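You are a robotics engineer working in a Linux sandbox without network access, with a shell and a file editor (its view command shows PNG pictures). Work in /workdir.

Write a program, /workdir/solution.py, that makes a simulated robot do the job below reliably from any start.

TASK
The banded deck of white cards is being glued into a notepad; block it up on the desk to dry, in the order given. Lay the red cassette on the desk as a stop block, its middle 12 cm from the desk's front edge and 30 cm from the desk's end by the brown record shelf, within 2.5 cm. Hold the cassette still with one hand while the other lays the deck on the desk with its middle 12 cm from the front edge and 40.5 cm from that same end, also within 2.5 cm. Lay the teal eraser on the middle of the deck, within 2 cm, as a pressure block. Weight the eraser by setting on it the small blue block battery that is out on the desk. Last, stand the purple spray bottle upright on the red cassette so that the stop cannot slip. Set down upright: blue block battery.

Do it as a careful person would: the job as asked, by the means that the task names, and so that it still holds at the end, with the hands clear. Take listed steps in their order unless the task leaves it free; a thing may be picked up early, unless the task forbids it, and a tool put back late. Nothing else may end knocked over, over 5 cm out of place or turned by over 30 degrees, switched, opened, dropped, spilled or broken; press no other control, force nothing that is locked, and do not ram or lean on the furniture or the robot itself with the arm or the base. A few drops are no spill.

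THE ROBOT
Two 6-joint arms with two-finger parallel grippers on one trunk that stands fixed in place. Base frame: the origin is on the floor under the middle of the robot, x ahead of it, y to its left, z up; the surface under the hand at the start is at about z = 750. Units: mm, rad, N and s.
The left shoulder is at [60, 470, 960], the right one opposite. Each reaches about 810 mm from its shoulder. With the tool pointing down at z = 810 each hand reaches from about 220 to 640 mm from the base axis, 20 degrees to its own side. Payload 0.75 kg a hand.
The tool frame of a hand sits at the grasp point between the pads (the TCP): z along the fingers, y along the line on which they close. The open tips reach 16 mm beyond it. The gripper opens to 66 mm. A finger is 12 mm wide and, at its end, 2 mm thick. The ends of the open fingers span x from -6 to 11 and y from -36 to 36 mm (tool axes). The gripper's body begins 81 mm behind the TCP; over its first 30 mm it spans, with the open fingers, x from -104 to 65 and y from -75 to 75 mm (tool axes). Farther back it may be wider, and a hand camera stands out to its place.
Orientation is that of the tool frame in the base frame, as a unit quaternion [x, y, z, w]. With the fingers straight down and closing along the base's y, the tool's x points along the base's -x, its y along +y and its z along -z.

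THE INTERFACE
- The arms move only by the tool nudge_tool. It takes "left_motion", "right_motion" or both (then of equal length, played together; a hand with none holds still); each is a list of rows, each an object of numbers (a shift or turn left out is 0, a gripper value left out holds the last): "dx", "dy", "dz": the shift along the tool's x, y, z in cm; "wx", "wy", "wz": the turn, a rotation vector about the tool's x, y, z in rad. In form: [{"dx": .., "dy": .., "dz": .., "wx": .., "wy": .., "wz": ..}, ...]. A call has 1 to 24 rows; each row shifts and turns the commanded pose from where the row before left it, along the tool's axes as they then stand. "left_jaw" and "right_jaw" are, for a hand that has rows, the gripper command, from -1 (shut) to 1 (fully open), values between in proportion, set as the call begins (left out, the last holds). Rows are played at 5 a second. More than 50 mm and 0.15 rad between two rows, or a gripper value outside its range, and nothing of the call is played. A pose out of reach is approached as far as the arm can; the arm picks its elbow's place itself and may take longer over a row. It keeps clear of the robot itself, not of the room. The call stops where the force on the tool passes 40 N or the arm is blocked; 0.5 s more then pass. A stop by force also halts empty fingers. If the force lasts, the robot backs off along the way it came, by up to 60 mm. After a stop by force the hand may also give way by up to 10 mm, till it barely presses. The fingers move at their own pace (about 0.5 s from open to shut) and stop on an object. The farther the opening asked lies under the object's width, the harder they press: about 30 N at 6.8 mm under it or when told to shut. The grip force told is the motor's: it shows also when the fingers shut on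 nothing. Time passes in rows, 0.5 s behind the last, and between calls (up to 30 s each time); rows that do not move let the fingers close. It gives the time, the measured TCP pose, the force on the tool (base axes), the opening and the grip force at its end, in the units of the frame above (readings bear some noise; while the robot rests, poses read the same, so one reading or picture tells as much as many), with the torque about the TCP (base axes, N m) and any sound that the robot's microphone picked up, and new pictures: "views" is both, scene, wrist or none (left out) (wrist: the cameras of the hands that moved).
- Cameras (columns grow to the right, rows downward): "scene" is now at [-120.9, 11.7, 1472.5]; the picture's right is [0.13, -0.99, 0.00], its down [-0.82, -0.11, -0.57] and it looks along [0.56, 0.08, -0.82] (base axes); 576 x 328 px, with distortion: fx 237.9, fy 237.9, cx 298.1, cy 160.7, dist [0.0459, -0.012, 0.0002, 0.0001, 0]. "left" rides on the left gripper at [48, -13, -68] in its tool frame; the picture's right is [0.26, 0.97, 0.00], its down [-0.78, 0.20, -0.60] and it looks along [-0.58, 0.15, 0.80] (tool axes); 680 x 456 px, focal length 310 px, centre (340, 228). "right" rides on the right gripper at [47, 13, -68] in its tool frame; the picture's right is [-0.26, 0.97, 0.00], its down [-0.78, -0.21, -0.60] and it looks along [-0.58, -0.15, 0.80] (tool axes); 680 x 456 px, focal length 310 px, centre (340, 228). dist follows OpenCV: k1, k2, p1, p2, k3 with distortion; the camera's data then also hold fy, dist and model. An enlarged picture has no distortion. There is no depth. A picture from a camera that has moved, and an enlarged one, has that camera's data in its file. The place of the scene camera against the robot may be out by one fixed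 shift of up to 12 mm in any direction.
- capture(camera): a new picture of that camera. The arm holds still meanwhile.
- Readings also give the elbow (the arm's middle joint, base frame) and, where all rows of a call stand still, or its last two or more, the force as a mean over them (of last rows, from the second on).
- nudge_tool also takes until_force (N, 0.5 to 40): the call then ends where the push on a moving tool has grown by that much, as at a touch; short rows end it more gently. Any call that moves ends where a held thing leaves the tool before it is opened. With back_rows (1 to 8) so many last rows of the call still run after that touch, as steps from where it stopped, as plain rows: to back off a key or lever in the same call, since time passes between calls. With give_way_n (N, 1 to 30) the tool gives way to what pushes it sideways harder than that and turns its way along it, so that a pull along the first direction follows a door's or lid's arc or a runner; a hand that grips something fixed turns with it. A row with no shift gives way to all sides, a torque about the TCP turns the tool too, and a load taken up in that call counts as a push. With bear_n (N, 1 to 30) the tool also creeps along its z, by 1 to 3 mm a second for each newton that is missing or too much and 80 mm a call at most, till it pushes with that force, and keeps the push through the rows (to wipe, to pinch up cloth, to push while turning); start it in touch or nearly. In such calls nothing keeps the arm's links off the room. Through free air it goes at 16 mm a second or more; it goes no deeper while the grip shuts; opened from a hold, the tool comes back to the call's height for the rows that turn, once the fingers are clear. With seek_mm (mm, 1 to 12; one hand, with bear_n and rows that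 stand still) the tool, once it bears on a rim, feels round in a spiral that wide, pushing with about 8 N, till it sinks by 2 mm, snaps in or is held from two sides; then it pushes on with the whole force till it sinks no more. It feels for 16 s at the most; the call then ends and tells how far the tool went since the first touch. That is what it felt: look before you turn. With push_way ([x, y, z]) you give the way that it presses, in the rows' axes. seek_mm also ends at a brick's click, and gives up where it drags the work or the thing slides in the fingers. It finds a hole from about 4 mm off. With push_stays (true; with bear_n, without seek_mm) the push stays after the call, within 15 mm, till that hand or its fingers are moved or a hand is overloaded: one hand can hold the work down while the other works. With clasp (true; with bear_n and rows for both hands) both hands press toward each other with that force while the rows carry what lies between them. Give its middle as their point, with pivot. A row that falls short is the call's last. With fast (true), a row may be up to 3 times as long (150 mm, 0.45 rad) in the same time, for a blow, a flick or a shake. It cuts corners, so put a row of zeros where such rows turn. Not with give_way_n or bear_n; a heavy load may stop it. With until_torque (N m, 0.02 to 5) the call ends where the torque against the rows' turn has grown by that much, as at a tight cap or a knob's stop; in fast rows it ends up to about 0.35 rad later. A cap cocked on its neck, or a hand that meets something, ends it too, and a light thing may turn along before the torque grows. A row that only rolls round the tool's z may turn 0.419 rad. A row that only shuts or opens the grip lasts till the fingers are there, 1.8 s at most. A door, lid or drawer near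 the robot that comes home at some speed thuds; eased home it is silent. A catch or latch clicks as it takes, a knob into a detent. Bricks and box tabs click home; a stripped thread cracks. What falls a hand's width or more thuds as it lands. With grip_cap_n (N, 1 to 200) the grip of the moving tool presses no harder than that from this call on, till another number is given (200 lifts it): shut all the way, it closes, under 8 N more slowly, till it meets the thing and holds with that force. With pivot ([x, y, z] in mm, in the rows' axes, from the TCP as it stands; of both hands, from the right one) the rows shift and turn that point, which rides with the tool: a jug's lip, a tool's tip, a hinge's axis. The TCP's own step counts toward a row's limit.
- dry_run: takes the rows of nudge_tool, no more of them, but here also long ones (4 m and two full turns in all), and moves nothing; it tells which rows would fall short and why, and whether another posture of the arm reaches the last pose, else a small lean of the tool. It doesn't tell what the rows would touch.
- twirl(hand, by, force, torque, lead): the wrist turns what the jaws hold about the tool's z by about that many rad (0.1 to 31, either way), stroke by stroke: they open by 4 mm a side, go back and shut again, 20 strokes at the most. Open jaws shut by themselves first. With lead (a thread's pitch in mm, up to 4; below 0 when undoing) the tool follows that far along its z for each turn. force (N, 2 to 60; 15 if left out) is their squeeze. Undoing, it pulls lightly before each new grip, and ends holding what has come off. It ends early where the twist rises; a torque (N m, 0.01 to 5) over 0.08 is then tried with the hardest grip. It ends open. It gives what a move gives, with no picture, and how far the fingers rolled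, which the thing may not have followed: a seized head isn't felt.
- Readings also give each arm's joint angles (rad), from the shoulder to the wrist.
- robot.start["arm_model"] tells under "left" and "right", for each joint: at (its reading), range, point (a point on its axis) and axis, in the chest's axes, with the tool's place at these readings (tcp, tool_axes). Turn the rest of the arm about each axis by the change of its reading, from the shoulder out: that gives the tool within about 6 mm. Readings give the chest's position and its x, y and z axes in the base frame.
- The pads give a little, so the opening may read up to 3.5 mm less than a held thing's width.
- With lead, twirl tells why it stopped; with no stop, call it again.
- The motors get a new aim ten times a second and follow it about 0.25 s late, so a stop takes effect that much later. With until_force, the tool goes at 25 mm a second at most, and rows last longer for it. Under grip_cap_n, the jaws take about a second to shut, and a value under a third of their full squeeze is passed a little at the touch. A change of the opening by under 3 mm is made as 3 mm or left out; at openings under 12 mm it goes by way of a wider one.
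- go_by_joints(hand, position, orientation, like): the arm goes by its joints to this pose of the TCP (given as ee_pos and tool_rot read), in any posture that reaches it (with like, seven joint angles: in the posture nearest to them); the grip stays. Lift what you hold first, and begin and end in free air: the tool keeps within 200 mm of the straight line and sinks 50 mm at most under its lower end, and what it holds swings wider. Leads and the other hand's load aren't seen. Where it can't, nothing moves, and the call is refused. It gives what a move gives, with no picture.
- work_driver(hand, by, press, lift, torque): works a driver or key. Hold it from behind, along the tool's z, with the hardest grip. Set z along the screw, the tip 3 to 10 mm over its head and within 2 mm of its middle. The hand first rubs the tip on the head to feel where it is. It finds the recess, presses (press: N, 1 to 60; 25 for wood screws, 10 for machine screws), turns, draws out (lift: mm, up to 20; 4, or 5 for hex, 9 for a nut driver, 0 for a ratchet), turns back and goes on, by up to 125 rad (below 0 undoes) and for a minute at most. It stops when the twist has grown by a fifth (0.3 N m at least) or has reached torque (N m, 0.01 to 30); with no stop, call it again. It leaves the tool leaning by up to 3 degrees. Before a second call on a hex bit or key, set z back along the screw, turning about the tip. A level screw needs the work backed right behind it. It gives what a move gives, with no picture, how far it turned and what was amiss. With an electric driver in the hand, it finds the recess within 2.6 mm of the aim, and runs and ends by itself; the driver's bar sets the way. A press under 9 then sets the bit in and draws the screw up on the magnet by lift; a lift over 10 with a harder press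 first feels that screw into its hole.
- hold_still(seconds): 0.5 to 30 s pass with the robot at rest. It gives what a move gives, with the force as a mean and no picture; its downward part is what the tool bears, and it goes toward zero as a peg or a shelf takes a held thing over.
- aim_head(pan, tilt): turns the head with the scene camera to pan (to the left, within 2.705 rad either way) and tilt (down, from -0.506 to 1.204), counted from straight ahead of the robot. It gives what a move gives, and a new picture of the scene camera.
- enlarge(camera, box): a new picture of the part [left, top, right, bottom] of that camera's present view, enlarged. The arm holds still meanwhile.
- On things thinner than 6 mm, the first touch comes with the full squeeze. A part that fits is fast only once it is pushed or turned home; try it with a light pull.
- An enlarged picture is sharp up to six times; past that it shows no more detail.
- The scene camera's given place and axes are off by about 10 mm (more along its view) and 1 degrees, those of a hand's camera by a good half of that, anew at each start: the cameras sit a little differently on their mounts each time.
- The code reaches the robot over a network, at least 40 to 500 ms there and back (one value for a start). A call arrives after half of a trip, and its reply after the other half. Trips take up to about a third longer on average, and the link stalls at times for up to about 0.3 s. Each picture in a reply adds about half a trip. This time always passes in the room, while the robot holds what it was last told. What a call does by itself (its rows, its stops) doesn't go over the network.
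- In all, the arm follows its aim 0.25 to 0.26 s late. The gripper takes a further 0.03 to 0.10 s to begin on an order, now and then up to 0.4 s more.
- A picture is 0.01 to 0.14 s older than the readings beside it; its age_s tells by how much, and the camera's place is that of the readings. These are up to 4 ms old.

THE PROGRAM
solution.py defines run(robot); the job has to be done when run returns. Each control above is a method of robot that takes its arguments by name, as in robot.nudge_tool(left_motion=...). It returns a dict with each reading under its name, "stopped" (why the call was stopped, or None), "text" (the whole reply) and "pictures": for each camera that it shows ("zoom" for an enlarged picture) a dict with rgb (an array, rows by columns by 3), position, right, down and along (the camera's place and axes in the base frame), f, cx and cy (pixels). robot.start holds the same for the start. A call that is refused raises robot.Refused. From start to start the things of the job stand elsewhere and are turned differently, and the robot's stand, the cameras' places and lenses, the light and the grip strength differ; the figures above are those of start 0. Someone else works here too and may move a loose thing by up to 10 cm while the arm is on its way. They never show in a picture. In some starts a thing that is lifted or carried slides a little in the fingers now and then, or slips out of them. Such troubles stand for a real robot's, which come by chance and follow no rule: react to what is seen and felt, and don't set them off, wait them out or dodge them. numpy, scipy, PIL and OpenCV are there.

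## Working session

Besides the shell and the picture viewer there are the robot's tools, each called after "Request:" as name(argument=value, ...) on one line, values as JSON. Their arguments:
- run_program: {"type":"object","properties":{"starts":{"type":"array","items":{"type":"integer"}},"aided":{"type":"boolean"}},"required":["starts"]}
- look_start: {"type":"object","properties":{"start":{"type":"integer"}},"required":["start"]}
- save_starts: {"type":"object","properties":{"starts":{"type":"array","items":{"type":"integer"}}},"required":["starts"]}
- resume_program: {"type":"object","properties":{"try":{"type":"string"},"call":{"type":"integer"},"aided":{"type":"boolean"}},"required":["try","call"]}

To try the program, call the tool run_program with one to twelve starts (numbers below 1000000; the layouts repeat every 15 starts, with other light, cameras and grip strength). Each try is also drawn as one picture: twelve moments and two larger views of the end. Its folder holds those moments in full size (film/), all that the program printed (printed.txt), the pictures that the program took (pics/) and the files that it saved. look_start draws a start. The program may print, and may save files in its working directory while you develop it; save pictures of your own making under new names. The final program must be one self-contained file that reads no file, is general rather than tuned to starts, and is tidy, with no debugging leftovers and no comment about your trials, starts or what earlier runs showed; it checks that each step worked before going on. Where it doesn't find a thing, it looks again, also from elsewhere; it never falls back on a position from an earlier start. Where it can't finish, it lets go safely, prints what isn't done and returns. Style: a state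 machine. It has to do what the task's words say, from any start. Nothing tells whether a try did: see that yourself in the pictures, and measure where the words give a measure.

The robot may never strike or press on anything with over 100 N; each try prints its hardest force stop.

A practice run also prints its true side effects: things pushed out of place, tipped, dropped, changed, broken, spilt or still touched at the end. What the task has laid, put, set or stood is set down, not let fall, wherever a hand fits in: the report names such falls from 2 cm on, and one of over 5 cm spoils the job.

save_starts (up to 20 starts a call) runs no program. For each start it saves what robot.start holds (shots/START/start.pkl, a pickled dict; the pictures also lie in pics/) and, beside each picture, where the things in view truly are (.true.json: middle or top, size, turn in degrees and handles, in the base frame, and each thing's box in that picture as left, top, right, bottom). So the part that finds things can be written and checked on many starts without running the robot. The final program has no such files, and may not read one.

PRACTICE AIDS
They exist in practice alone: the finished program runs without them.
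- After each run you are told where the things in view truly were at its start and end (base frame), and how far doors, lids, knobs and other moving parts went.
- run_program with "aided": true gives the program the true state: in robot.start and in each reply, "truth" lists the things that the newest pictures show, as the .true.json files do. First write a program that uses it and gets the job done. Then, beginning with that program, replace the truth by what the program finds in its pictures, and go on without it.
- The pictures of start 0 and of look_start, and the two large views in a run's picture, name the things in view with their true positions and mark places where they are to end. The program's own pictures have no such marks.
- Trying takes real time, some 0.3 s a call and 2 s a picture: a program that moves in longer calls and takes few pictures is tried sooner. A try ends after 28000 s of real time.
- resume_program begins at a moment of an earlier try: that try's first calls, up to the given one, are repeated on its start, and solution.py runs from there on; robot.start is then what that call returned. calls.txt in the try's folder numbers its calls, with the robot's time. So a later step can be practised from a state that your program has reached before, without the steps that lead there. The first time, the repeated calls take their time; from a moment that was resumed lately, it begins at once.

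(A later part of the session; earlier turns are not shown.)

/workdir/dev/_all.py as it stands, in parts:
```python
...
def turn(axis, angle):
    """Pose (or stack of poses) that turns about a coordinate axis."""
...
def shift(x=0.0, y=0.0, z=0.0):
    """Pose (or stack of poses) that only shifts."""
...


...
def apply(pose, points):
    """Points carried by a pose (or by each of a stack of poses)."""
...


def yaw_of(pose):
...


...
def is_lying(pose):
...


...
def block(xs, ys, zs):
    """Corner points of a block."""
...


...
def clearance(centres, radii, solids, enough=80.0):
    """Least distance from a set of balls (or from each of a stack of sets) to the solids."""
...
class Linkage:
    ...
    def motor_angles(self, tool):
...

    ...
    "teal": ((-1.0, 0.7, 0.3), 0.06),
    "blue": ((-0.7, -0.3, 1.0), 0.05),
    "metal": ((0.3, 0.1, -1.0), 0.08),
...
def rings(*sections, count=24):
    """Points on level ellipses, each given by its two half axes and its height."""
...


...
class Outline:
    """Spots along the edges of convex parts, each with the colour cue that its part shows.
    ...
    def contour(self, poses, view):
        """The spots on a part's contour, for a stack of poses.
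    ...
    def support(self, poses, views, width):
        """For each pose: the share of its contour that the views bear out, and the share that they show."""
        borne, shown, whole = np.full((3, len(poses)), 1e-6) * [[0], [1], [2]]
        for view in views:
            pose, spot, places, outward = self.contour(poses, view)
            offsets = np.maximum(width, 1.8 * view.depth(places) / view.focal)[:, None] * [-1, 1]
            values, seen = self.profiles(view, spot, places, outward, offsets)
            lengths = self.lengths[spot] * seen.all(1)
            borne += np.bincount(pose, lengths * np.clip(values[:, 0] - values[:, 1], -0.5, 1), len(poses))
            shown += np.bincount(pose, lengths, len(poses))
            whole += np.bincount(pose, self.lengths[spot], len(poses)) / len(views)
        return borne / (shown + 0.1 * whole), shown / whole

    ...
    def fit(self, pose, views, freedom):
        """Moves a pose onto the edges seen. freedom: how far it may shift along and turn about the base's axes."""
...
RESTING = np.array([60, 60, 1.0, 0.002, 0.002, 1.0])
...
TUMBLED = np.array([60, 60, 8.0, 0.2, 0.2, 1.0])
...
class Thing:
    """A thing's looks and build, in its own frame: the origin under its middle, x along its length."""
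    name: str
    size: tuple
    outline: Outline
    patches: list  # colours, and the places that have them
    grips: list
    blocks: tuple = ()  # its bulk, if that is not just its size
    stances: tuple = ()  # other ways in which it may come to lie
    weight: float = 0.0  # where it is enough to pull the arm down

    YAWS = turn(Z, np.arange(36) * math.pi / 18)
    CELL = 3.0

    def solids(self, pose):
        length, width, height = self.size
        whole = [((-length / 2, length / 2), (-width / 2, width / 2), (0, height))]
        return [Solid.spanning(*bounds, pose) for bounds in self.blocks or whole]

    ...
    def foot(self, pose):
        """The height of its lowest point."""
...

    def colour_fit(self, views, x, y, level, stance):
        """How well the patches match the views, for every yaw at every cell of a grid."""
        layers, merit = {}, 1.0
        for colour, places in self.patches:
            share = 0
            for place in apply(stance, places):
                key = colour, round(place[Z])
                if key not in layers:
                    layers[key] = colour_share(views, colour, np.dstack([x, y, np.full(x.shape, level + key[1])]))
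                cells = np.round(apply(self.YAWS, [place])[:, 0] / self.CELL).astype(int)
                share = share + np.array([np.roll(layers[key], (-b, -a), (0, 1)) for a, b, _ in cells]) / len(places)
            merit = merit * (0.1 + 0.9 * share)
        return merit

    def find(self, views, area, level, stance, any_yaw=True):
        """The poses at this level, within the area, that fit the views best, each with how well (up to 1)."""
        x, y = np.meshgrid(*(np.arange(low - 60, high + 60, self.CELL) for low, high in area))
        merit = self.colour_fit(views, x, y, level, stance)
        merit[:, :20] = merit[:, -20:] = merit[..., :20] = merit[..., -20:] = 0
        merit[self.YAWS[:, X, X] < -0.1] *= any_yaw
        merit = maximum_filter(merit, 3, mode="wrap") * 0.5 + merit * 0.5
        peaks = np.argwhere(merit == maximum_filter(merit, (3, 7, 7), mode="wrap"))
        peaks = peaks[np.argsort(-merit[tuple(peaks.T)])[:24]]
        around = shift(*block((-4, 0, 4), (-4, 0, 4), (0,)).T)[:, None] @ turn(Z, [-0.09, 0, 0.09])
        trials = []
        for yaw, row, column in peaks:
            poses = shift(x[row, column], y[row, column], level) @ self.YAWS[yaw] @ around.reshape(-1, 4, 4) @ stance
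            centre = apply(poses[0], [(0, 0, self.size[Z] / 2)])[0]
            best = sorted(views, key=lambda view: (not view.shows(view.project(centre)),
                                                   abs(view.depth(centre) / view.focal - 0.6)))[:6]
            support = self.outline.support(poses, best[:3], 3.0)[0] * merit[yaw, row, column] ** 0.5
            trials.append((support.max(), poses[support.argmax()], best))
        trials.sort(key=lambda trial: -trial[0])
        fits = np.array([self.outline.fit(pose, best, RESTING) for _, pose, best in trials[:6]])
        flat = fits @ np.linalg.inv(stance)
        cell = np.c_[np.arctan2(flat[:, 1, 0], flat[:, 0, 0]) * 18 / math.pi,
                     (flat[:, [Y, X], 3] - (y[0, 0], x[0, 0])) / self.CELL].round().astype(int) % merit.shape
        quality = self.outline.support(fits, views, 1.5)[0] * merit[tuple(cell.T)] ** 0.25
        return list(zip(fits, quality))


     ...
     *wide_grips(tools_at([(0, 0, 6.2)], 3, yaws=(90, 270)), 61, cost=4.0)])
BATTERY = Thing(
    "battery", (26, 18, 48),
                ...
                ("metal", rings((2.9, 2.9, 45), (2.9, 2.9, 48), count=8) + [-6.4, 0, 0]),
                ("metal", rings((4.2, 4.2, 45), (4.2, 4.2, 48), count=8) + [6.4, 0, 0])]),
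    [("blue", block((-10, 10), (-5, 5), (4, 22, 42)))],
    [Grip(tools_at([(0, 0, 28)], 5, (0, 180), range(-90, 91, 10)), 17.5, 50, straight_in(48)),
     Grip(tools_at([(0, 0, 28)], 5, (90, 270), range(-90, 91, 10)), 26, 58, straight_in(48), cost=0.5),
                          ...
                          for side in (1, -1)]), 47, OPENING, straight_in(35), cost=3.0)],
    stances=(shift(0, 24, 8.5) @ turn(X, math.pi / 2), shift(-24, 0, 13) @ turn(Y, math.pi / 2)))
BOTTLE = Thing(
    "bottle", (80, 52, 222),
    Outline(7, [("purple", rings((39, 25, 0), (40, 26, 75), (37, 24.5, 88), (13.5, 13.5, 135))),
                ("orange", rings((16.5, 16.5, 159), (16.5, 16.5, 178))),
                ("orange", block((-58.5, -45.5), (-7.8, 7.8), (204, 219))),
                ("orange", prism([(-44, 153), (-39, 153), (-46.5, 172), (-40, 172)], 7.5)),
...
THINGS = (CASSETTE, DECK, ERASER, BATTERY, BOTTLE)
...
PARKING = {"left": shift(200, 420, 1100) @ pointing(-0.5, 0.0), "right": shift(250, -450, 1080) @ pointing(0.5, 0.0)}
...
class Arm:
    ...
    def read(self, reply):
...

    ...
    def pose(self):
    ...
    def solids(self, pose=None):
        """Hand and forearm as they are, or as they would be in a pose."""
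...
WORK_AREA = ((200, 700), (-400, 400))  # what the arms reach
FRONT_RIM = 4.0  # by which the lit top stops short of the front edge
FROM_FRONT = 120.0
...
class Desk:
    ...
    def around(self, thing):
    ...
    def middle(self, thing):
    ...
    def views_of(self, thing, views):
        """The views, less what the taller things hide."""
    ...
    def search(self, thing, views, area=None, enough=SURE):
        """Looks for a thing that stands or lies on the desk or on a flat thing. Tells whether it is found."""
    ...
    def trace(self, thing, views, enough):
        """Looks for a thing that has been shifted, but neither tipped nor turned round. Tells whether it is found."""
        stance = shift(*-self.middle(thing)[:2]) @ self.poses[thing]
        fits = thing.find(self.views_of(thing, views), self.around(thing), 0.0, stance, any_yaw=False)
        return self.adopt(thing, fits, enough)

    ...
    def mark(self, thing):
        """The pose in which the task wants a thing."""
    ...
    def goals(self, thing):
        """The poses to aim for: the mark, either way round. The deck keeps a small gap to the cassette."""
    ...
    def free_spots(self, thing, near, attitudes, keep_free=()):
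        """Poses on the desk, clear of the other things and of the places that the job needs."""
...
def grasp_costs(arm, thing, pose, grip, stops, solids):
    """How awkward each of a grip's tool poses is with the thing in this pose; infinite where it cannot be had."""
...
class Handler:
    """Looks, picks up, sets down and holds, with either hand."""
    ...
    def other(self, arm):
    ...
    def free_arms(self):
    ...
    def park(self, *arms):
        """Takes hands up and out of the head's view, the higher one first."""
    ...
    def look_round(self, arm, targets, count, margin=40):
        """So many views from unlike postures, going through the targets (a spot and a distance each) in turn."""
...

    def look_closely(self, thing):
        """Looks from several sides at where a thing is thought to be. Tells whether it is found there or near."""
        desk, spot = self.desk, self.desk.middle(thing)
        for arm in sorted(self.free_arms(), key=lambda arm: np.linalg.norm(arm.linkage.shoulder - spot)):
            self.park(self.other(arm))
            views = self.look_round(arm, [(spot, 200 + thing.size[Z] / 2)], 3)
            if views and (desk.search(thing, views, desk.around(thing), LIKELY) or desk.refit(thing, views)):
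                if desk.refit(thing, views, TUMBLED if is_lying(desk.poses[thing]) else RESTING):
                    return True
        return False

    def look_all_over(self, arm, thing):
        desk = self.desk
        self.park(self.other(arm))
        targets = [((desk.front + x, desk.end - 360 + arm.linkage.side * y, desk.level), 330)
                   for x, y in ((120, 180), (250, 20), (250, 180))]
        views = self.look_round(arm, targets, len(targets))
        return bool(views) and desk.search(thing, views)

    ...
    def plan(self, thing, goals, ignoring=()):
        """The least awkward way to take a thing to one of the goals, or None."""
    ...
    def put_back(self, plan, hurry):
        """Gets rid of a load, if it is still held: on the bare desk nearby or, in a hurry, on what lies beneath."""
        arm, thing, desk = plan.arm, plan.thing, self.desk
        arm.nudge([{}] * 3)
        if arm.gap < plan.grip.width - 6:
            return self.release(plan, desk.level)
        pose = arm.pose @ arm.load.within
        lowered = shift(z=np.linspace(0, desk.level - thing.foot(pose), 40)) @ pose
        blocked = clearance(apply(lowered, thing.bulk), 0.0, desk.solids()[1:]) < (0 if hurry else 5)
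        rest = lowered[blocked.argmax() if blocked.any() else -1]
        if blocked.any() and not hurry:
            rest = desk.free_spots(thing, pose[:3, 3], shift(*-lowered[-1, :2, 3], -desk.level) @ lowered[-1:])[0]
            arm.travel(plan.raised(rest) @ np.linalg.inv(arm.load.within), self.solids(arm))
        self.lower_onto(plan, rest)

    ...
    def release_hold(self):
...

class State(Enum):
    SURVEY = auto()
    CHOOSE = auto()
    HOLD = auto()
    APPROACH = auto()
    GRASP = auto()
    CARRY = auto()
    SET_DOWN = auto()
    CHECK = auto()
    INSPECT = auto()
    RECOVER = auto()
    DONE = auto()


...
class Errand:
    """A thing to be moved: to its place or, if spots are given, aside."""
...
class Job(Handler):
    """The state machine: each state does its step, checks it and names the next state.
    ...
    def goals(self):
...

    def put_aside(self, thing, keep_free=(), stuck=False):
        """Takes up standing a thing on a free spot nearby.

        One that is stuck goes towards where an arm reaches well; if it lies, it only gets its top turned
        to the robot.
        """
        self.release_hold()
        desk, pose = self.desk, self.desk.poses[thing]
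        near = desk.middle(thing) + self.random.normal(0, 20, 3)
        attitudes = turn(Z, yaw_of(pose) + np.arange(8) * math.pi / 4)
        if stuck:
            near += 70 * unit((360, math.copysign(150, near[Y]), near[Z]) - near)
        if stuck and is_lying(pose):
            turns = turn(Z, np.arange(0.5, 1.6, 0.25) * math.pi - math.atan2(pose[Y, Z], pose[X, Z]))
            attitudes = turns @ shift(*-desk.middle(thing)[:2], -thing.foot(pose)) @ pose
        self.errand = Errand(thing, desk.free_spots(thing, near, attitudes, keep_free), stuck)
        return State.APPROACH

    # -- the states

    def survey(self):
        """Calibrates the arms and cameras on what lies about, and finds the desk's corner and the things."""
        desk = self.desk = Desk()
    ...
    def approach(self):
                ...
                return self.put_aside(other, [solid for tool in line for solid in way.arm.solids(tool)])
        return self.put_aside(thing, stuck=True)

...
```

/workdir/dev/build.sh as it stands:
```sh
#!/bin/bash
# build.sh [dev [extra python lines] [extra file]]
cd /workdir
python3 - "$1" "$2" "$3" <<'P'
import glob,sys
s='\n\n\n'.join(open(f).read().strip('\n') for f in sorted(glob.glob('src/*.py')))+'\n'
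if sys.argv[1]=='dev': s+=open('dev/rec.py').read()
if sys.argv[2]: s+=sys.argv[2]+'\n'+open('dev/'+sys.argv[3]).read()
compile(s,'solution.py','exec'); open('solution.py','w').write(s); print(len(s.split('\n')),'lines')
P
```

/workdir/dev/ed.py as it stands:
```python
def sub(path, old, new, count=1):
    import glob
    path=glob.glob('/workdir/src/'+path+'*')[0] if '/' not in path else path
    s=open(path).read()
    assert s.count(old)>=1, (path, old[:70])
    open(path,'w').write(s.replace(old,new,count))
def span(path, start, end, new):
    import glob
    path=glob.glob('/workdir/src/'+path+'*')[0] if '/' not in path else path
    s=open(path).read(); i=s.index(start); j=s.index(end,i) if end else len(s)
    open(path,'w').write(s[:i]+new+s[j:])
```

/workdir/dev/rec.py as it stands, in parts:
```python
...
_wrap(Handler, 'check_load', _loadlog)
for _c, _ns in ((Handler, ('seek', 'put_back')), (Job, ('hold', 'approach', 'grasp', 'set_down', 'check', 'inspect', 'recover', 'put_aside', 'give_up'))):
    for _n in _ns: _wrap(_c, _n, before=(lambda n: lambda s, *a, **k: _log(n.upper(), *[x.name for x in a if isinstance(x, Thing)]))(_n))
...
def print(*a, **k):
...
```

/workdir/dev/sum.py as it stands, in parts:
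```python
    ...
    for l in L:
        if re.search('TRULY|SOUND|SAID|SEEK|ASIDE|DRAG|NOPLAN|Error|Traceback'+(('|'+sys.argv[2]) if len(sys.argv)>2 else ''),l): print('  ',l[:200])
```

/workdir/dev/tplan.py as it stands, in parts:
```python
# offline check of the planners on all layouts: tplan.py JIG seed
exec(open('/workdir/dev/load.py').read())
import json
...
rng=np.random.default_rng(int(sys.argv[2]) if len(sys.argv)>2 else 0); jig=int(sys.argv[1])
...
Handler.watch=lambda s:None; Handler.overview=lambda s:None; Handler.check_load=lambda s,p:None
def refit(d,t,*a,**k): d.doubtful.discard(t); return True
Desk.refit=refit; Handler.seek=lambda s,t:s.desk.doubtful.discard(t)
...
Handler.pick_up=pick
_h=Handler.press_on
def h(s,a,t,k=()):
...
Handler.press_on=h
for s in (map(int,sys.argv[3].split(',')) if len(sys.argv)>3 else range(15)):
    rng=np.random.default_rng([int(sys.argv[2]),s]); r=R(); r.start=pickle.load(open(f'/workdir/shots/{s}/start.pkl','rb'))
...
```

View /workdir/view/w.png

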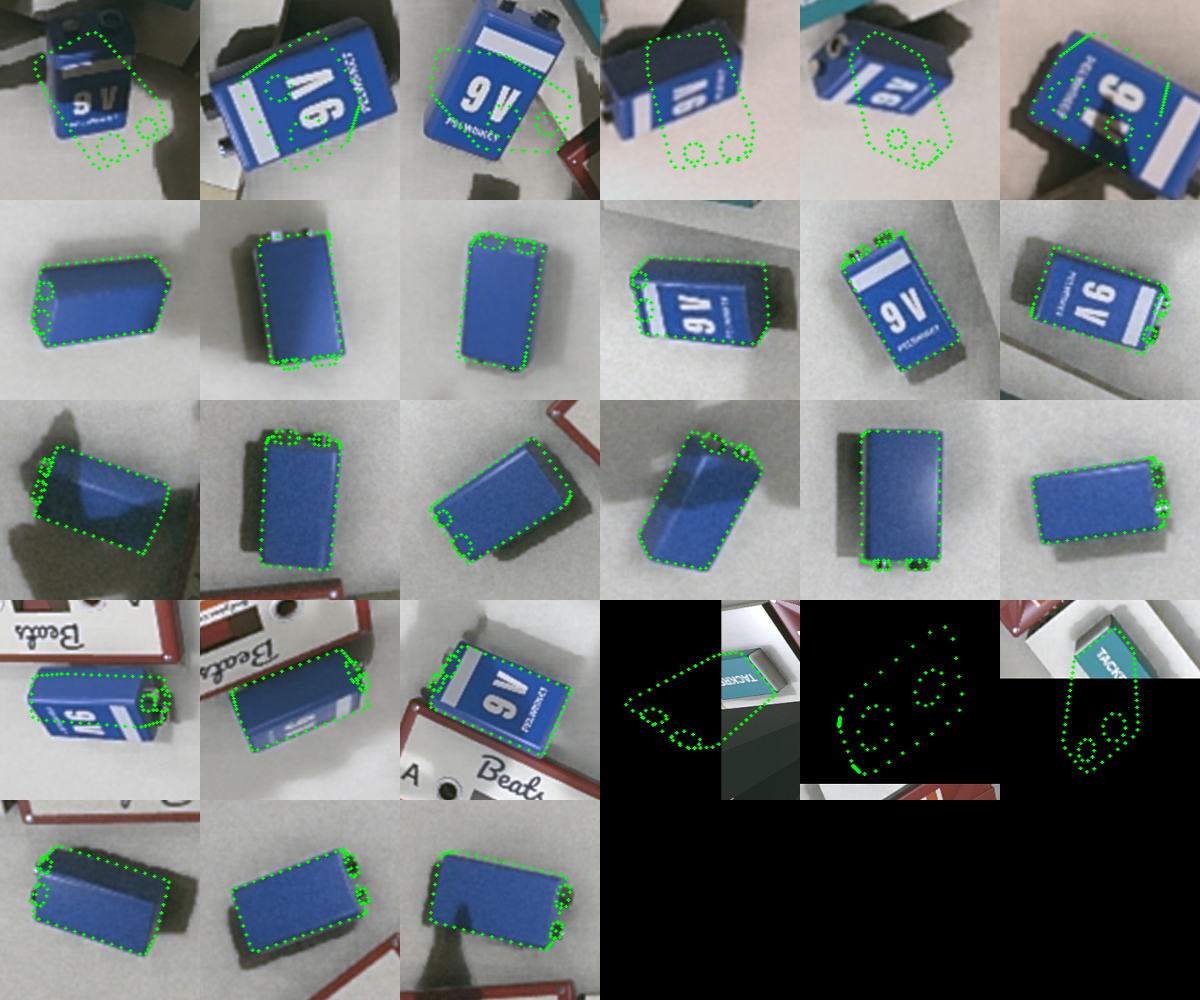

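```bash
cd /workdir && cat > /tmp/e.py <<'E'
exec(open('/workdir/dev/ed.py').read())
sub('20','"blue": ((-0.7, -0.3, 1.0), 0.05)','"blue": ((-0.2, -0.8, 1.0), 0.04)')
sub('30','''[6.4, 0, 0])]),
    [("blue"''','''[6.4, 0, 0])],
            cover=((-11.5, -7.3, 1), (11.5, 7.3, 44.5))),
    [("blue"''')
sub('30','''        fits = np.array([self.outline.fit(pose, best, RESTING) for _, pose, best in trials[:6]])
''','''        freedom = TUMBLED if is_lying(stance) and len(views) > 2 else RESTING
        fits = np.array([self.outline.fit(pose, best, freedom) for _, pose, best in trials[:6]])
''')
E
python3 /tmp/e.py; rm -f view/w.png; python3 /tmp/a.py
```

```text
011_start30 [61, 62, 63] ['0.38/0.00', '0.76/0.73', '0.58/0.57'] True 0.91 [ 6. -3. -2.] tilt 72.0 75
011_start30 [64, 65, 66] ['0.35/0.00', '0.79/0.74', '0.69/0.64'] True 0.92 [10. -1. -2.] tilt 104.0 75
011_start31 [57, 58, 59] ['0.88/0.00', '0.39/0.37', '0.55/0.47'] True 0.90 [ 1. -3. -3.] tilt 0.0 0
011_start31 [78, 79, 80] ['0.48/0.00', '0.83/0.77', '0.74/0.70'] True 0.83 [ 2. -2. -4.] tilt 92.0 90
011_start34 [58, 59, 60] ['0.36/0.00', '0.79/0.71', '0.65/0.49'] True 0.91 [-7.  0. -0.] tilt 89.0 90
011_start36 [69, 70, 71] ['0.50/0.00', '0.86/0.76', '0.77/0.73'] True 0.90 [1. 2. 4.] tilt 93.0 90
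011_start36 [86, 87, 88] ['0.40/0.00', '0.88/0.78', '0.76/0.72'] True 0.91 [3. 3. 0.] tilt 88.0 90
011_start37 [59, 60, 61] ['0.30/0.00', '0.74/0.69', '0.61/0.53'] True 0.82 [-2. -1.  2.] tilt 87.0 90
011_start37 [74, 75, 76] ['0.32/0.00', '0.73/0.71', '0.62/0.59'] True 0.84 [-0. -1.  2.] tilt 89.0 90
011_start43 [54, 55, 56] ['0.43/0.00', '0.90/0.81', '0.77/0.70'] True 0.93 [ 0. -0.  0.] tilt 91.0 90
```

View /workdir/view/w.png

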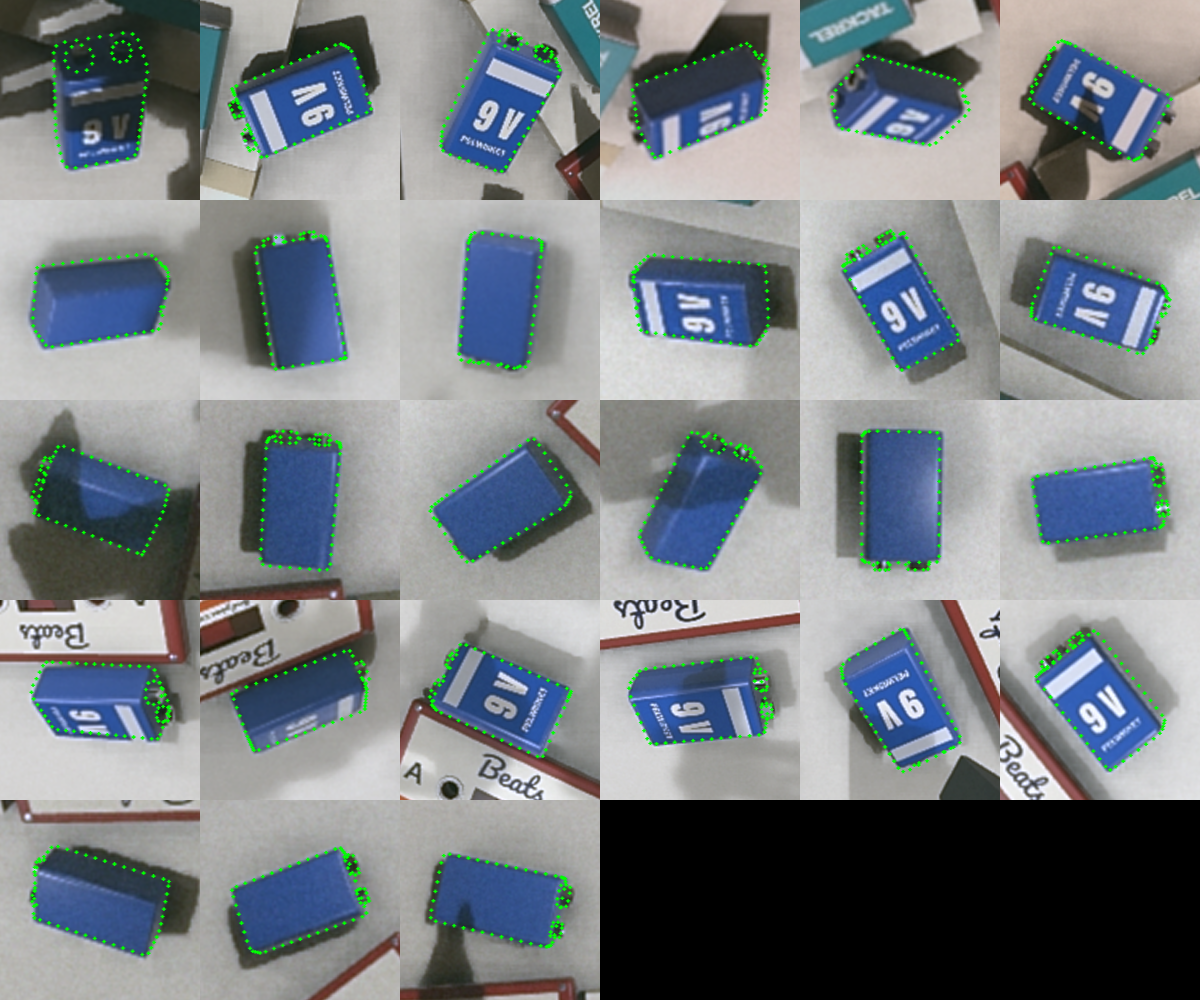

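```bash
cd /workdir && cat > /tmp/e.py <<'E'
exec(open('/workdir/dev/ed.py').read())
sub('30','''            pose, spot, places, outward = self.contour(poses, view)
            offsets''','''            pose, spot, places, outward = self.contour(poses, view)
            if not len(spot):
                continue
            offsets''')
sub('30','borne / (shown + 0.1 * whole), shown / whole','borne / (shown + np.maximum(0.1 * whole, 15)), shown / whole')
sub('30','''    weight: float = 0.0  # where''','''    crown: Outline = None  # what tells its top from its bottom when it lies
    weight: float = 0.0  # where''')
sub('30','''        return list(zip(fits, quality))''','''        if self.crown and is_lying(stance):
            quality *= 0.8 + 0.5 * self.crown.support(fits, views, 1.5)[0]
        return list(zip(fits, quality))''')
span('30','BATTERY = Thing(','''    [("blue", block((-10''','''BATTERY_CASE = np.r_[block((-12.8, 12.8), (-6.5, 6.5), (0.5, 45)), block((-10.8, 10.8), (-8.4, 8.4), (0.5, 45))]
BATTERY_CORE = ((-11.5, -7.3, 1), (11.5, 7.3, 44.5))
TERMINALS = [("metal", rings((r, r, 45), (r, r, 48), count=8) + [x, 0, 0]) for x, r in ((-6.4, 2.9), (6.4, 4.2))]
BATTERY = Thing(
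    "battery", (26, 18, 48),
    Outline(4, [("blue", BATTERY_CASE), *TERMINALS], cover=BATTERY_CORE),
''')
sub('30','''shift(-24, 0, 13) @ turn(Y, math.pi / 2)))''','''shift(-24, 0, 13) @ turn(Y, math.pi / 2)),
    crown=Outline(2, TERMINALS, cover=BATTERY_CORE))''')
E
python3 /tmp/e.py; python3 /tmp/a.py
```

```text
011_start30 [61, 62, 63] ['0.38/0.00', '0.90/0.51', '0.57/0.50'] True 0.91 [ 6. -3. -2.] tilt 72.0 75
011_start30 [64, 65, 66] ['0.35/0.00', '0.87/0.83', '0.76/0.64'] True 0.87 [ 7. -4. -1.] tilt 75.0 75
011_start31 [57, 58, 59] ['0.88/0.00', '0.33/0.31', '0.48/0.42'] True 0.90 [ 1. -3. -3.] tilt 0.0 0
011_start31 [78, 79, 80] ['0.48/0.00', '0.75/0.62', '0.69/0.65'] True 0.80 [ 0. -3. -4.] tilt 86.0 90
011_start34 [58, 59, 60] ['0.36/0.00', '0.85/0.64', '0.66/0.43'] True 0.91 [-7.  0. -0.] tilt 89.0 90
011_start36 [69, 70, 71] ['0.50/0.00', '0.93/0.65', '0.81/0.64'] True 0.90 [1. 2. 4.] tilt 93.0 90
011_start36 [86, 87, 88] ['0.40/0.00', '1.02/0.57', '0.82/0.58'] True 0.91 [3. 3. 0.] tilt 88.0 90
011_start37 [59, 60, 61] ['0.30/0.00', '0.77/0.58', '0.57/0.43'] True 0.82 [-2. -1.  2.] tilt 87.0 90
011_start37 [74, 75, 76] ['0.32/0.00', '0.71/0.61', '0.62/0.50'] True 0.84 [-0. -1.  2.] tilt 89.0 90
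011_start43 [54, 55, 56] ['0.43/0.00', '1.08/0.79', '0.83/0.70'] True 0.93 [ 0. -0.  0.] tilt 91.0 90
```

```bash
cd /workdir && cat > /tmp/e.py <<'E'
exec(open('/workdir/dev/ed.py').read())
span('60','    def look_closely','    def look_all_over','''    def look_closely(self, thing):
        """Looks from several sides at where a thing is thought to be. Tells whether it is found there or near.

        One that has fallen over gets a second round, to tell which way it lies.
        """
        desk, distance = self.desk, 190 + thing.size[Z] / 2
        for arm in sorted(self.free_arms(), key=lambda arm: np.linalg.norm(arm.linkage.shoulder - desk.middle(thing))):
            self.park(self.other(arm))
            views = self.look_round(arm, [(desk.middle(thing), distance)], 3)
            if views and (desk.search(thing, views, desk.around(thing)) or desk.refit(thing, views)):
                if is_lying(desk.poses[thing]):
                    views += self.look_round(arm, [(desk.middle(thing), distance)], 3)
                    desk.search(thing, views, desk.around(thing))
                return True
        return False

''')
s=open('/workdir/dev/tplan.py').read()
i=s.index('_h=Handler.press_on'); j=s.index('for s in (map')
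s=s[:i]+'''_h=Handler.hold_cassette
def h(s,a,k):
    _h(s,a,k); s.out.append('hold %d°'%(round(np.degrees(np.arccos(min(1,-a.pose[2,2]))))))
Handler.hold_cassette=h
'''+s[j:]
s=s.replace("    if jig:\n","""    if jig>=5:
        t=BATTERY if jig==5 else BOTTLE; n=THINGS.index(t)
        for u in THINGS[:n]: D.poses[u]=D.goals(u)[rng.integers(2)]
        D.laid=THINGS[:n]; A,B=D.poses[t][:3,3],D.mark(t)[:3,3]
        while True:
            c=A+(B-A)*rng.uniform(0,1)**1.5; a=rng.uniform(0,6.28)
            P=shift(c[0],c[1],750)@turn(Z,a)@shift(0,-(30 if jig==5 else 125)+rng.normal(0,10))@turn(Z,rng.normal(0,.4))@t.stances[0]
            if jig==6 and rng.random()<.5: P=P@turn(Z,math.pi)
            pts=apply(P,t.bulk)
            if clearance(pts,0.,D.solids([t])[1:])>1 and pts[:,0].min()>D.front+5 and pts[:,1].max()<D.end+40: break
        D.poses[t]=P; moved='%s(%d %d top%d)'%(t.name,*D.middle(t)[:2],np.degrees(np.arctan2(P[1,2],P[0,2])))
    elif jig:\n""")
s=s.replace("def refit(d,t,*a,**k): d.doubtful.discard(t); return True","def refit(d,t,*a,**k): d.doubtful.discard(t); return 1.0")
open('/workdir/dev/tplan.py','w').write(s)
E
python3 /tmp/e.py; export OMP_NUM_THREADS=1 OPENBLAS_NUM_THREADS=1; for s in 1 2; do timeout 550 python3 dev/tplan.py 5 $s > /tmp/tp5_$s.txt 2>&1 & done; wait; cat /tmp/tp5_*.txt | cut -c1-250
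```

```text
0 battery(460 -44 top-98) (464 -20)aside batt:r1 40° | batt:r0 10° | bott:l0 0° | "done" 2s
1 battery(526 19 top-28) (505 30)aside batt:r3 30° | (510 -76)aside batt:r1 40° | batt:r0 20° | bott:l0 20° | "done" 3s
2 battery(504 -79 top-4) (480 -77)aside batt:r2 0° | (509 -135)aside batt:r1 40° | batt:r0 0° | bott:l0 30° | "done" 3s
3 battery(433 3 top-75) (427 26)aside batt:r1 50° | batt:l0 20° | bott:l0 10° | "done" 3s
4 battery(460 67 top139) (478 51)aside batt:l1 50° | batt:l0 20° | bott:l0 0° | "done" 3s
5 battery(425 -4 top-74) (418 19)aside batt:r3 10° | (480 -15)aside batt:r1 40° | batt:r0 20° | bott:l0 0° | "done" 3s
6 battery(422 0 top1) (398 -1)aside batt:r3 10° | (410 -75)aside batt:r1 40° | batt:r0 10° | bott:l0 10° | "done" 3s
7 battery(509 66 top7) (485 63)aside batt:l3 10° | (510 75)aside batt:l3 20° | (509 56)aside batt:l1 10° | (446 203)aside batt:l1 40° | batt:l0 10° | bott:l0 40° | "done" 7s
8 battery(470 -51 top34) (450 -65)aside batt:r2 0° | (480 -136)aside batt:r1 40° | batt:r0 0° | bott:l0 20° | "done" 4s
9 battery(464 -42 top81) (460 -66)aside batt:r2 0° | (496 -136)aside batt:r1 40° | batt:r0 0° | bott:l0 20° | "done" 3s
10 battery(512 11 top33) (492 -1)aside batt:l3 30° | (530 25)aside batt:l3 40° | (530 26)aside batt:l3 30° | (530 25)aside batt:l3 30° | (530 26)aside batt:l3 40° | (530 25)aside batt:l3 30° | (406 173)aside batt:l1 10° | (386 153)aside batt:l1 10° |
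11 battery(471 30 top152) (492 19)aside batt:l1 40° | batt:r0 30° | bott:l0 20° | "done" 3s
12 battery(538 2 top-30) (517 14)aside batt:r3 30° | (520 -66)aside batt:r1 40° | batt:r0 20° | bott:l0 40° | "done" 3s
13 battery(401 23 top-45) (384 40)aside batt:l1 0° | (446 86)aside batt:r1 40° | batt:l0 10° | bott:l0 0° | "done" 6s
14 battery(390 -25 top60) (378 -46)aside batt:r1 0° | (430 -113)aside batt:l1 40° | batt:r0 20° | bott:l0 0° | "done" 10s
0 battery(472 -51 top-82) (469 -27)aside batt:r1 40° | batt:r0 10° | bott:l0 0° | "done" 2s
1 battery(537 25 top-78) "not done: battery, bottle" 1s
2 battery(489 -44 top102) (495 -68)aside batt:r3 20° | (510 -123)aside batt:r1 0° | (574 -179)aside batt:r1 40° | batt:r0 10° | bott:l0 30° | "done" 3s
3 battery(456 0 top-44) (439 17)aside batt:r3 20° | (480 -65)aside batt:r1 40° | batt:r0 0° | bott:l0 10° | "done" 2s
4 battery(436 -1 top-156) (458 7)aside batt:r1 30° | batt:l0 20° | bott:l0 0° | "done" 2s
5 battery(455 7 top-68) (447 29)aside batt:r1 40° | batt:l0 20° | bott:l0 0° | "done" 2s
6 battery(374 -48 top-66) (365 -26)aside batt:r3 10° | (429 -56)aside batt:r1 40° | batt:r0 10° | bott:l0 10° | "done" 2s
7 battery(524 73 top-44) "not done: battery, bottle" 1s
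8 battery(485 -93 top-100) (490 -69)aside batt:r1 40° | batt:r0 10° | bott:l0 20° | "done" 2s
9 battery(425 -72 top128) (440 -91)aside batt:r2 40° | batt:r0 10° | bott:l0 20° | "done" 1s
10 battery(497 25 top65) (487 3)aside batt:l3 30° | (530 25)aside batt:l3 40° | (530 26)aside batt:l3 30° | (530 25)aside batt:l3 30° | (530 26)aside batt:l3 40° | (530 25)aside batt:l3 30° | (406 173)aside batt:l1 10° | (386 153)aside batt:l1 10° | 
11 battery(490 -48 top-74) (484 -25)aside batt:r1 40° | batt:r0 10° | bott:l0 20° | "done" 3s
12 battery(426 -24 top-108) (433 -1)aside batt:r2 40° | batt:r1 20° | bott:l0 40° | "done" 2s
13 battery(433 71 top-12) (410 77)aside batt:l1 0° | (410 94)aside batt:r1 40° | batt:r0 10° | bott:l0 0° | "done" 6s
14 battery(421 -3 top-50) (406 14)aside batt:r1 30° | batt:r0 20° | bott:l0 0° | "done" 2s
```

```bash
cd /workdir && cat > /tmp/e.py <<'E'
exec(open('/workdir/dev/ed.py').read())
sub('30','range(-90, 91, 10)','range(-140, 141, 10)',3)
span('70','    def put_aside','    # -- the states','''    def put_aside(self, thing, keep_free=(), stuck=False):
        """Takes up standing a thing on a free spot nearby.

        One that is stuck goes to where an arm reaches well; if it lies, it only gets its top turned to the robot.
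        """
        self.release_hold()
        desk, pose = self.desk, self.desk.poses[thing]
        places = WELL_REACHED if stuck else [desk.middle(thing)[:2]]
        attitudes = turn(Z, yaw_of(pose) + np.arange(8) * math.pi / 4)
        if stuck and is_lying(pose):
            turns = turn(Z, np.arange(0.5, 1.6, 0.25) * math.pi - math.atan2(pose[Y, Z], pose[X, Z]))
            attitudes = turns @ shift(*-desk.middle(thing)[:2], -thing.foot(pose)) @ pose
        spots = [desk.free_spots(thing, self.random.normal(place, 20), attitudes, keep_free) for place in places]
        self.errand = Errand(thing, np.concatenate(spots), stuck)
        return State.APPROACH

''')
sub('50','''FRONT_RIM =''','''WELL_REACHED = ((400, 170), (400, -170))
FRONT_RIM =''')
E
python3 /tmp/e.py; export OMP_NUM_THREADS=1 OPENBLAS_NUM_THREADS=1; (for s in 1 3; do timeout 280 python3 dev/tplan.py 5 $s > /tmp/tp5_$s.txt 2>&1; done) & (for s in 2 4; do timeout 280 python3 dev/tplan.py 5 $s > /tmp/tp5_$s.txt 2>&1; done); wait; cat /tmp/tp5_*.txt | awk '{n=gsub(/aside/,"aside"); c[n]++; if(n>2||/not done|Error/) print substr($0,1,250)} END{for(k in c) print k,c[k]}'; for s in 1 2; do timeout 250 python3 dev/tplan.py 6 $s > /tmp/tp6_$s.txt 2>&1 & done; wait; cat /tmp/tp6_*.txt | cut -c1-200
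```

```text
3 battery(456 0 top-44) (439 17)aside batt:l1 20° | (340 145)aside batt:l1 20° | (340 145)aside batt:l1 20° | (320 166)aside batt:l1 50° | batt:l0 20° | bott:l0 10° | "done" 18s
1 battery(539 66 top58) (527 45)aside batt:l3 30° | (530 56)aside batt:l3 20° | (409 196)aside batt:l1 40° | batt:l0 20° | bott:l0 20° | "done" 5s
3 battery(464 9 top-51) (449 28)aside batt:l1 20° | (340 146)aside batt:l1 20° | (340 146)aside batt:l1 20° | (320 165)aside batt:l1 50° | batt:l0 20° | bott:l0 10° | "done" 16s
4 battery(479 14 top-32) (459 27)aside batt:l1 20° | (459 115)aside batt:l1 0° | (496 123)aside batt:l1 0° | (480 116)aside batt:l1 0° | (496 123)aside batt:l1 10° | (484 139)aside batt:l1 40° | batt:l1 30° | bott:l0 0° | "done" 20s
5 battery(451 -4 top-58) (439 15)aside batt:l1 20° | (339 304)aside batt:l1 20° | (456 316)aside batt:l1 30° | (320 -116)aside batt:r1 40° | batt:r0 10° | bott:l0 0° | "done" 14s
13 battery(410 55 top-12) (387 60)aside batt:l1 0° | (430 65)aside batt:l1 0° | (474 109)aside batt:l1 40° | batt:l0 20° | bott:l0 0° | "done" 10s
3 battery(482 63 top80) (478 39)aside batt:l1 0° | (480 46)aside batt:l1 0° | (320 146)aside batt:l1 20° | (340 146)aside batt:l1 10° | (340 145)aside batt:l1 10° | (320 145)aside batt:l1 20° | (320 165)aside batt:l1 50° | batt:l0 30° | bott:l0 10° |
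13 battery(398 62 top92) (399 38)aside batt:l1 0° | (430 45)aside batt:l1 0° | (410 65)aside batt:l1 0° | (474 109)aside batt:l1 40° | batt:l1 10° | bott:l0 0° | "done" 16s
1 18
2 34
3 2
4 4
6 1
7 1
0 bottle(404 20 top-95) (415 131)aside bott:r1 15° | bott:l0 30° | "done" 1s
1 bottle(561 20 top-86) (554 131)aside bott:r1 33° | bott:l0 50° | "done" 1s
2 bottle(569 -63 top-13) "not done: bottle" 0s
3 bottle(528 281 top11) (419 259)aside bott:l1 0° | bott:l0 10° | "done" 1s
4 bottle(391 275 top81) (375 165)aside bott:l1 15° | bott:l0 0° | "done" 0s
5 bottle(524 303 top56) (463 210)aside bott:l1 15° | bott:l0 0° | "done" 0s
6 bottle(500 53 top-66) "not done: bottle" 0s
7 bottle(494 49 top-98) "not done: bottle" 0s
8 bottle(409 198 top75) (381 91)aside bott:l1 15° | bott:l0 20° | "done" 1s
9 bottle(479 58 top-118) "not done: bottle" 0s
10 bottle(477 220 top71) (440 115)aside bott:l1 15° | bott:l0 20° | "done" 0s
11 bottle(508 209 top22) (406 166)aside bott:l1 0° | bott:l0 20° | "done" 1s
12 bottle(384 208 top139) (469 136)aside bott:l1 15° | bott:l0 10° | "done" 1s
13 bottle(450 102 top-45) (372 180)aside bott:l1 0° | bott:l0 0° | "done" 1s
14 bottle(352 218 top119) (407 122)aside bott:l1 15° | bott:l0 0° | "done" 0s
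0 bottle(432 225 top70) (394 120)aside bott:l1 15° | bott:l0 0° | "done" 1s
1 bottle(526 78 top-78) "not done: bottle" 1s
2 bottle(395 191 top101) (417 82)aside bott:l1 15° | bott:l0 20° | "done" 1s
3 bottle(523 88 top-44) "not done: bottle" 0s
4 bottle(513 160 top-66) (469 262)aside bott:l1 0° | bott:l0 0° | "done" 1s
5 bottle(364 271 top101) (386 162)aside bott:l1 15° | bott:l0 0° | "done" 1s
6 bottle(322 203 top81) (306 94)aside bott:l1 15° | bott:l0 10° | "done" 1s
7 bottle(555 80 top-95) "not done: bottle" 0s
8 bottle(551 45 top-72) "not done: bottle" 0s
9 bottle(517 37 top-75) "not done: bottle" 0s
10 bottle(573 71 top-61) "not done: bottle" 0s
11 bottle(529 39 top-74) "not done: bottle" 0s
12 bottle(409 216 top82) (394 106)aside bott:l1 15° | bott:l0 10° | "done" 1s
13 bottle(415 224 top32) (322 164)aside bott:l1 15° | bott:l0 0° | "done" 1s
14 bottle(466 46 top-58) "not done: bottle" 0s
```

```bash
cd /workdir && cat > /tmp/e.py <<'E'
exec(open('/workdir/dev/ed.py').read())
span('70','    def put_aside','    # -- the states','''    def put_aside(self, thing, keep_free=()):
        """Takes up standing a thing on a free spot nearby."""
        self.release_hold()
        near = self.random.normal(self.desk.middle(thing), 20)
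        attitudes = turn(Z, yaw_of(self.desk.poses[thing]) + EIGHTHS)
        self.errand = Errand(thing, self.desk.free_spots(thing, near, attitudes, keep_free))
        return State.APPROACH

    def bring_in(self, thing):
        """Takes up moving a thing to where an arm reaches well. One that lies only gets its top turned to that arm."""
        self.release_hold()
        desk, pose, spots = self.desk, self.desk.poses[thing], []
        for arm in self.arms:
            near = self.random.normal((420, 170 * arm.linkage.side), 25)
            yaws = EIGHTHS
            if is_lying(pose):
                yaws = np.array([2.1, 2.5, 2.9]) * arm.linkage.side - math.atan2(pose[Y, Z], pose[X, Z])
            spots.append(desk.free_spots(thing, near, turn(Z, yaws) @ thing.stance_of(pose)))
        self.errand = Errand(thing, np.concatenate(spots), stuck=True)
        return State.APPROACH

''')
sub('50','''WELL_REACHED = ((400, 170), (400, -170))\n''','')
sub('70','''        return self.put_aside(thing, stuck=True)''','''        return self.bring_in(thing)''')
sub('70','''

class State(Enum):''','''
EIGHTHS = np.arange(8) * math.pi / 4


class State(Enum):''')
sub('30','''    def colour_fit(''','''    def stance_of(self, pose):
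        """The same attitude, with the middle over the origin and the foot at no height."""
        return shift(*-apply(pose, self.bulk)[:, :2].mean(0), -self.foot(pose)) @ pose

    def colour_fit(''')
sub('50','''        stance = shift(*-self.middle(thing)[:2]) @ self.poses[thing]
        fits = thing.find(self.views_of(thing, views), self.around(thing), 0.0, stance, any_yaw=False)
''','''        level, stance = thing.foot(self.poses[thing]), thing.stance_of(self.poses[thing])
        fits = thing.find(self.views_of(thing, views), self.around(thing), level, stance, any_yaw=False)
''')
sub('60','''shift(*-lowered[-1, :2, 3], -desk.level) @ lowered[-1:])[0]''','''thing.stance_of(pose))[0]''')
E
python3 /tmp/e.py; sed -i "s/'recover', 'put_aside'/'recover', 'bring_in', 'put_aside'/" dev/rec.py; sed -i 's/ASIDE|DRAG/ASIDE|BRING/' dev/sum.py; export OMP_NUM_THREADS=1 OPENBLAS_NUM_THREADS=1; (for s in 1 3; do timeout 280 python3 dev/tplan.py 5 $s > /tmp/tp5_$s.txt 2>&1; done) & (for s in 2 4; do timeout 280 python3 dev/tplan.py 5 $s > /tmp/tp5_$s.txt 2>&1; done); wait; cat /tmp/tp5_*.txt | awk '{n=gsub(/aside/,"aside"); c[n]++; if(n>2||/not done|Error/) print substr($0,1,250)} END{for(k in c) print k,c[k]}'; dev/build.sh dev "_DROPS=[BATTERY]; _TILT=0.6" scen_drop.py
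```

```text
1 battery(526 19 top-28) (505 30)aside batt:l1 20° | (409 225)aside batt:l1 0° | (409 205)aside batt:l1 10° | (402 199)aside batt:l1 40° | batt:l0 10° | bott:l0 20° | "done" 9s
7 battery(509 66 top7) (485 63)aside batt:l1 20° | (389 205)aside batt:l1 0° | (409 205)aside batt:l1 0° | (442 199)aside batt:l1 40° | batt:l0 10° | bott:l0 40° | "done" 9s
12 battery(538 2 top-30) (517 14)aside batt:r3 30° | (399 -175)aside batt:r1 0° | (419 -175)aside batt:r1 0° | (483 -164)aside batt:r1 40° | batt:r0 0° | bott:l0 40° | "done" 8s
13 battery(401 23 top-45) (384 40)aside batt:l1 0° | (293 184)aside batt:l1 0° | (333 164)aside batt:l2 40° | batt:l0 10° | bott:l0 0° | "done" 10s
13 battery(433 71 top-12) (410 77)aside batt:l1 10° | (449 115)aside batt:l1 0° | (473 104)aside batt:l1 30° | batt:l1 10° | bott:l0 0° | "done" 10s
4 battery(479 14 top-32) (459 27)aside batt:l1 10° | (492 119)aside batt:l1 10° | (492 159)aside batt:l1 10° | (492 119)aside batt:l1 0° | (472 119)aside batt:l1 10° | (492 139)aside batt:l1 10° | (479 145)aside batt:l1 0° | (492 39)aside batt:l1 30°
8 battery(494 -58 top11) (471 -63)aside batt:r1 10° | (479 -185)aside batt:r1 0° | (492 -199)aside batt:r1 50° | batt:r0 10° | bott:l0 20° | "done" 7s
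12 battery(529 -1 top-35) (510 12)aside batt:r3 30° | (399 -175)aside batt:r1 0° | (419 -175)aside batt:r1 0° | (483 -164)aside batt:r1 40° | batt:r0 0° | bott:l0 40° | "done" 7s
13 battery(410 55 top-12) (387 60)aside batt:l1 0° | (282 169)aside batt:l1 0° | (333 164)aside batt:l2 40° | batt:l0 10° | bott:l0 0° | "done" 9s
14 battery(423 20 top64) (413 -1)aside batt:l1 0° | (313 164)aside batt:l1 10° | (382 209)aside batt:l1 40° | batt:l0 10° | bott:l0 0° | "done" 11s
3 battery(482 63 top80) (478 39)aside batt:l1 0° | (499 75)aside batt:l1 10° | (363 164)aside batt:l1 40° | batt:l1 20° | bott:l0 10° | "done" 10s
6 battery(432 13 top-6) (408 15)aside batt:l1 10° | (282 119)aside batt:l1 0° | (309 125)aside batt:l1 0° | (353 114)aside batt:l1 40° | batt:l0 30° | bott:l0 10° | "done" 16s
13 battery(398 62 top92) (399 38)aside batt:l1 10° | (429 115)aside batt:l1 10° | (442 109)aside batt:l1 10° | (462 89)aside batt:l1 10° | (442 109)aside batt:l1 0° | (462 89)aside batt:l1 10° | (449 115)aside batt:l1 0° | (469 115)aside batt:l1 10° 
14 battery(461 7 top9) (437 3)aside batt:r1 20° | (409 -195)aside batt:r1 0° | (402 -169)aside batt:r1 40° | batt:r0 0° | bott:l0 0° | "done" 9s
1 18
2 28
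3 7
4 5
8 1
10 1
1869 lines
```

```bash
cd /workdir && cat > /tmp/b.py <<'E'
exec(open('/workdir/dev/load.py').read())
class R: start=pickle.load(open('/workdir/shots/1/start.pkl','rb'))
J=Job(R()); D=J.desk; D.front,D.end=295,400; D.doubtful=set()
for a in J.arms: a.q=a.linkage.motor_angles(PARKING[a.hand])
for t in THINGS[:3]: D.poses[t]=D.goals(t)[0]
J.release_hold=lambda:None
for xy in ((400,-170),(330,-200),(480,-170),(400,-260),(500,-80)):
    row=[]
    for k in range(12):
        top=k*math.pi/6; D.poses[BATTERY]=shift(*xy,750)@turn(Z,top+math.pi/2)@BATTERY.stances[0]
        J.put_aside(BATTERY); t0=time.time(); p=J.plan(BATTERY,J.errand.spots)
        g=BATTERY.grips[1]; c=grasp_costs(J.arms[1],BATTERY,D.poses[BATTERY],g,g.way_in,D.solids([BATTERY])); m=(np.abs(g.tools[:,Z,Z]+.7)<.2)
        row.append('%d:%s(%.1f)'%(k*30,'ok' if p else '--',c[m].min()))
    print(xy,' '.join(row))
E
python3 /tmp/b.py
```

```text
(400, -170) 0:ok(1.1) 30:ok(1.9) 60:ok(1.7) 90:ok(1.0) 120:ok(0.7) 150:ok(0.7) 180:ok(0.8) 210:ok(1.8) 240:ok(1.5) 270:ok(0.7) 300:ok(0.7) 330:ok(0.8)
(330, -200) 0:ok(0.9) 30:ok(1.0) 60:ok(1.0) 90:ok(0.9) 120:ok(0.7) 150:ok(0.9) 180:ok(0.9) 210:ok(inf) 240:ok(1.6) 270:ok(0.8) 300:ok(0.7) 330:ok(0.7)
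(480, -170) 0:--(inf) 30:--(inf) 60:--(inf) 90:ok(inf) 120:ok(1.0) 150:ok(0.7) 180:ok(0.8) 210:ok(4.0) 240:ok(1.1) 270:ok(0.7) 300:ok(0.8) 330:ok(1.8)
(400, -260) 0:ok(1.0) 30:ok(1.1) 60:ok(1.0) 90:ok(0.7) 120:ok(0.7) 150:ok(0.7) 180:ok(1.1) 210:--(inf) 240:ok(1.2) 270:ok(0.7) 300:ok(0.7) 330:ok(0.7)
(500, -80) 0:--(inf) 30:--(inf) 60:--(inf) 90:--(inf) 120:ok(inf) 150:ok(1.6) 180:ok(0.8) 210:ok(1.0) 240:ok(0.9) 270:ok(0.9) 300:ok(1.6) 330:--(inf)
```

```bash
cd /workdir && cat > /tmp/e.py <<'E'
exec(open('/workdir/dev/ed.py').read())
sub('70','np.array([2.1, 2.5, 2.9])','np.array([1.5, 3.6])')
sub('70','''        """Takes up moving a thing to where an arm reaches well. One that lies only gets its top turned to that arm."""''',
'''        """Takes up moving a thing to where an arm reaches well. One that lies is laid askew to that arm, so that
        the hand can get at its top."""''')
E
python3 /tmp/e.py; export OMP_NUM_THREADS=1 OPENBLAS_NUM_THREADS=1; (for s in 1 3; do timeout 280 python3 dev/tplan.py 5 $s > /tmp/tp5_$s.txt 2>&1; done) & (for s in 2 4; do timeout 280 python3 dev/tplan.py 5 $s > /tmp/tp5_$s.txt 2>&1; done); wait; cat /tmp/tp5_*.txt | awk '{n=gsub(/aside/,"aside"); c[n]++; if(n>2||/not done|Error/) print substr($0,1,250)} END{for(k in c) print k,c[k]}'; dev/build.sh dev "_DROPS=[BATTERY]; _TILT=0.6" scen_drop.py
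```

```text
3 battery(456 0 top-44) (439 17)aside batt:l1 20° | (318 166)aside batt:l1 10° | (318 146)aside batt:l1 20° | (318 166)aside batt:l1 20° | (338 166)aside batt:l1 30° | (318 166)aside batt:l3 20° | (518 26)aside batt:l3 20° | (338 146)aside batt:l1 20
13 battery(433 71 top-12) (410 77)aside batt:l1 10° | (428 106)aside batt:l1 10° | (448 106)aside batt:l1 10° | (448 66)aside batt:l1 10° | (431 140)aside batt:l1 40° | batt:l1 20° | bott:l0 0° | "done" 15s
3 battery(464 9 top-51) (449 28)aside batt:l1 20° | (318 166)aside batt:l1 10° | (318 146)aside batt:l1 20° | (318 166)aside batt:l1 20° | (338 166)aside batt:l1 30° | (318 166)aside batt:l3 20° | (518 26)aside batt:l3 20° | (338 146)aside batt:l1 20
4 battery(479 14 top-32) (459 27)aside batt:l1 20° | (478 116)aside batt:l1 0° | (478 116)aside batt:l1 0° | (498 116)aside batt:l1 0° | (478 116)aside batt:l1 0° | (458 116)aside batt:l1 0° | (521 170)aside batt:l1 40° | batt:l1 20° | bott:l0 0° | "
3 battery(482 63 top80) (478 39)aside batt:l1 0° | (318 166)aside batt:l1 10° | (318 166)aside batt:l1 10° | (318 146)aside batt:l1 20° | (338 146)aside batt:l1 10° | (338 146)aside batt:l1 20° | (318 186)aside batt:l1 50° | batt:l0 20° | bott:l0 10°
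6 battery(432 13 top-6) (408 15)aside batt:l1 10° | (328 116)aside batt:l1 10° | (308 136)aside batt:l1 50° | batt:r1 30° | bott:l0 10° | "done" 13s
13 battery(398 62 top92) (399 38)aside batt:l1 10° | (408 106)aside batt:l1 10° | (408 106)aside batt:l1 10° | (431 100)aside batt:l1 40° | batt:r0 20° | bott:l0 0° | "done" 16s
1 18
2 35
3 1
4 1
5 1
7 2
10 2
1870 lines
```

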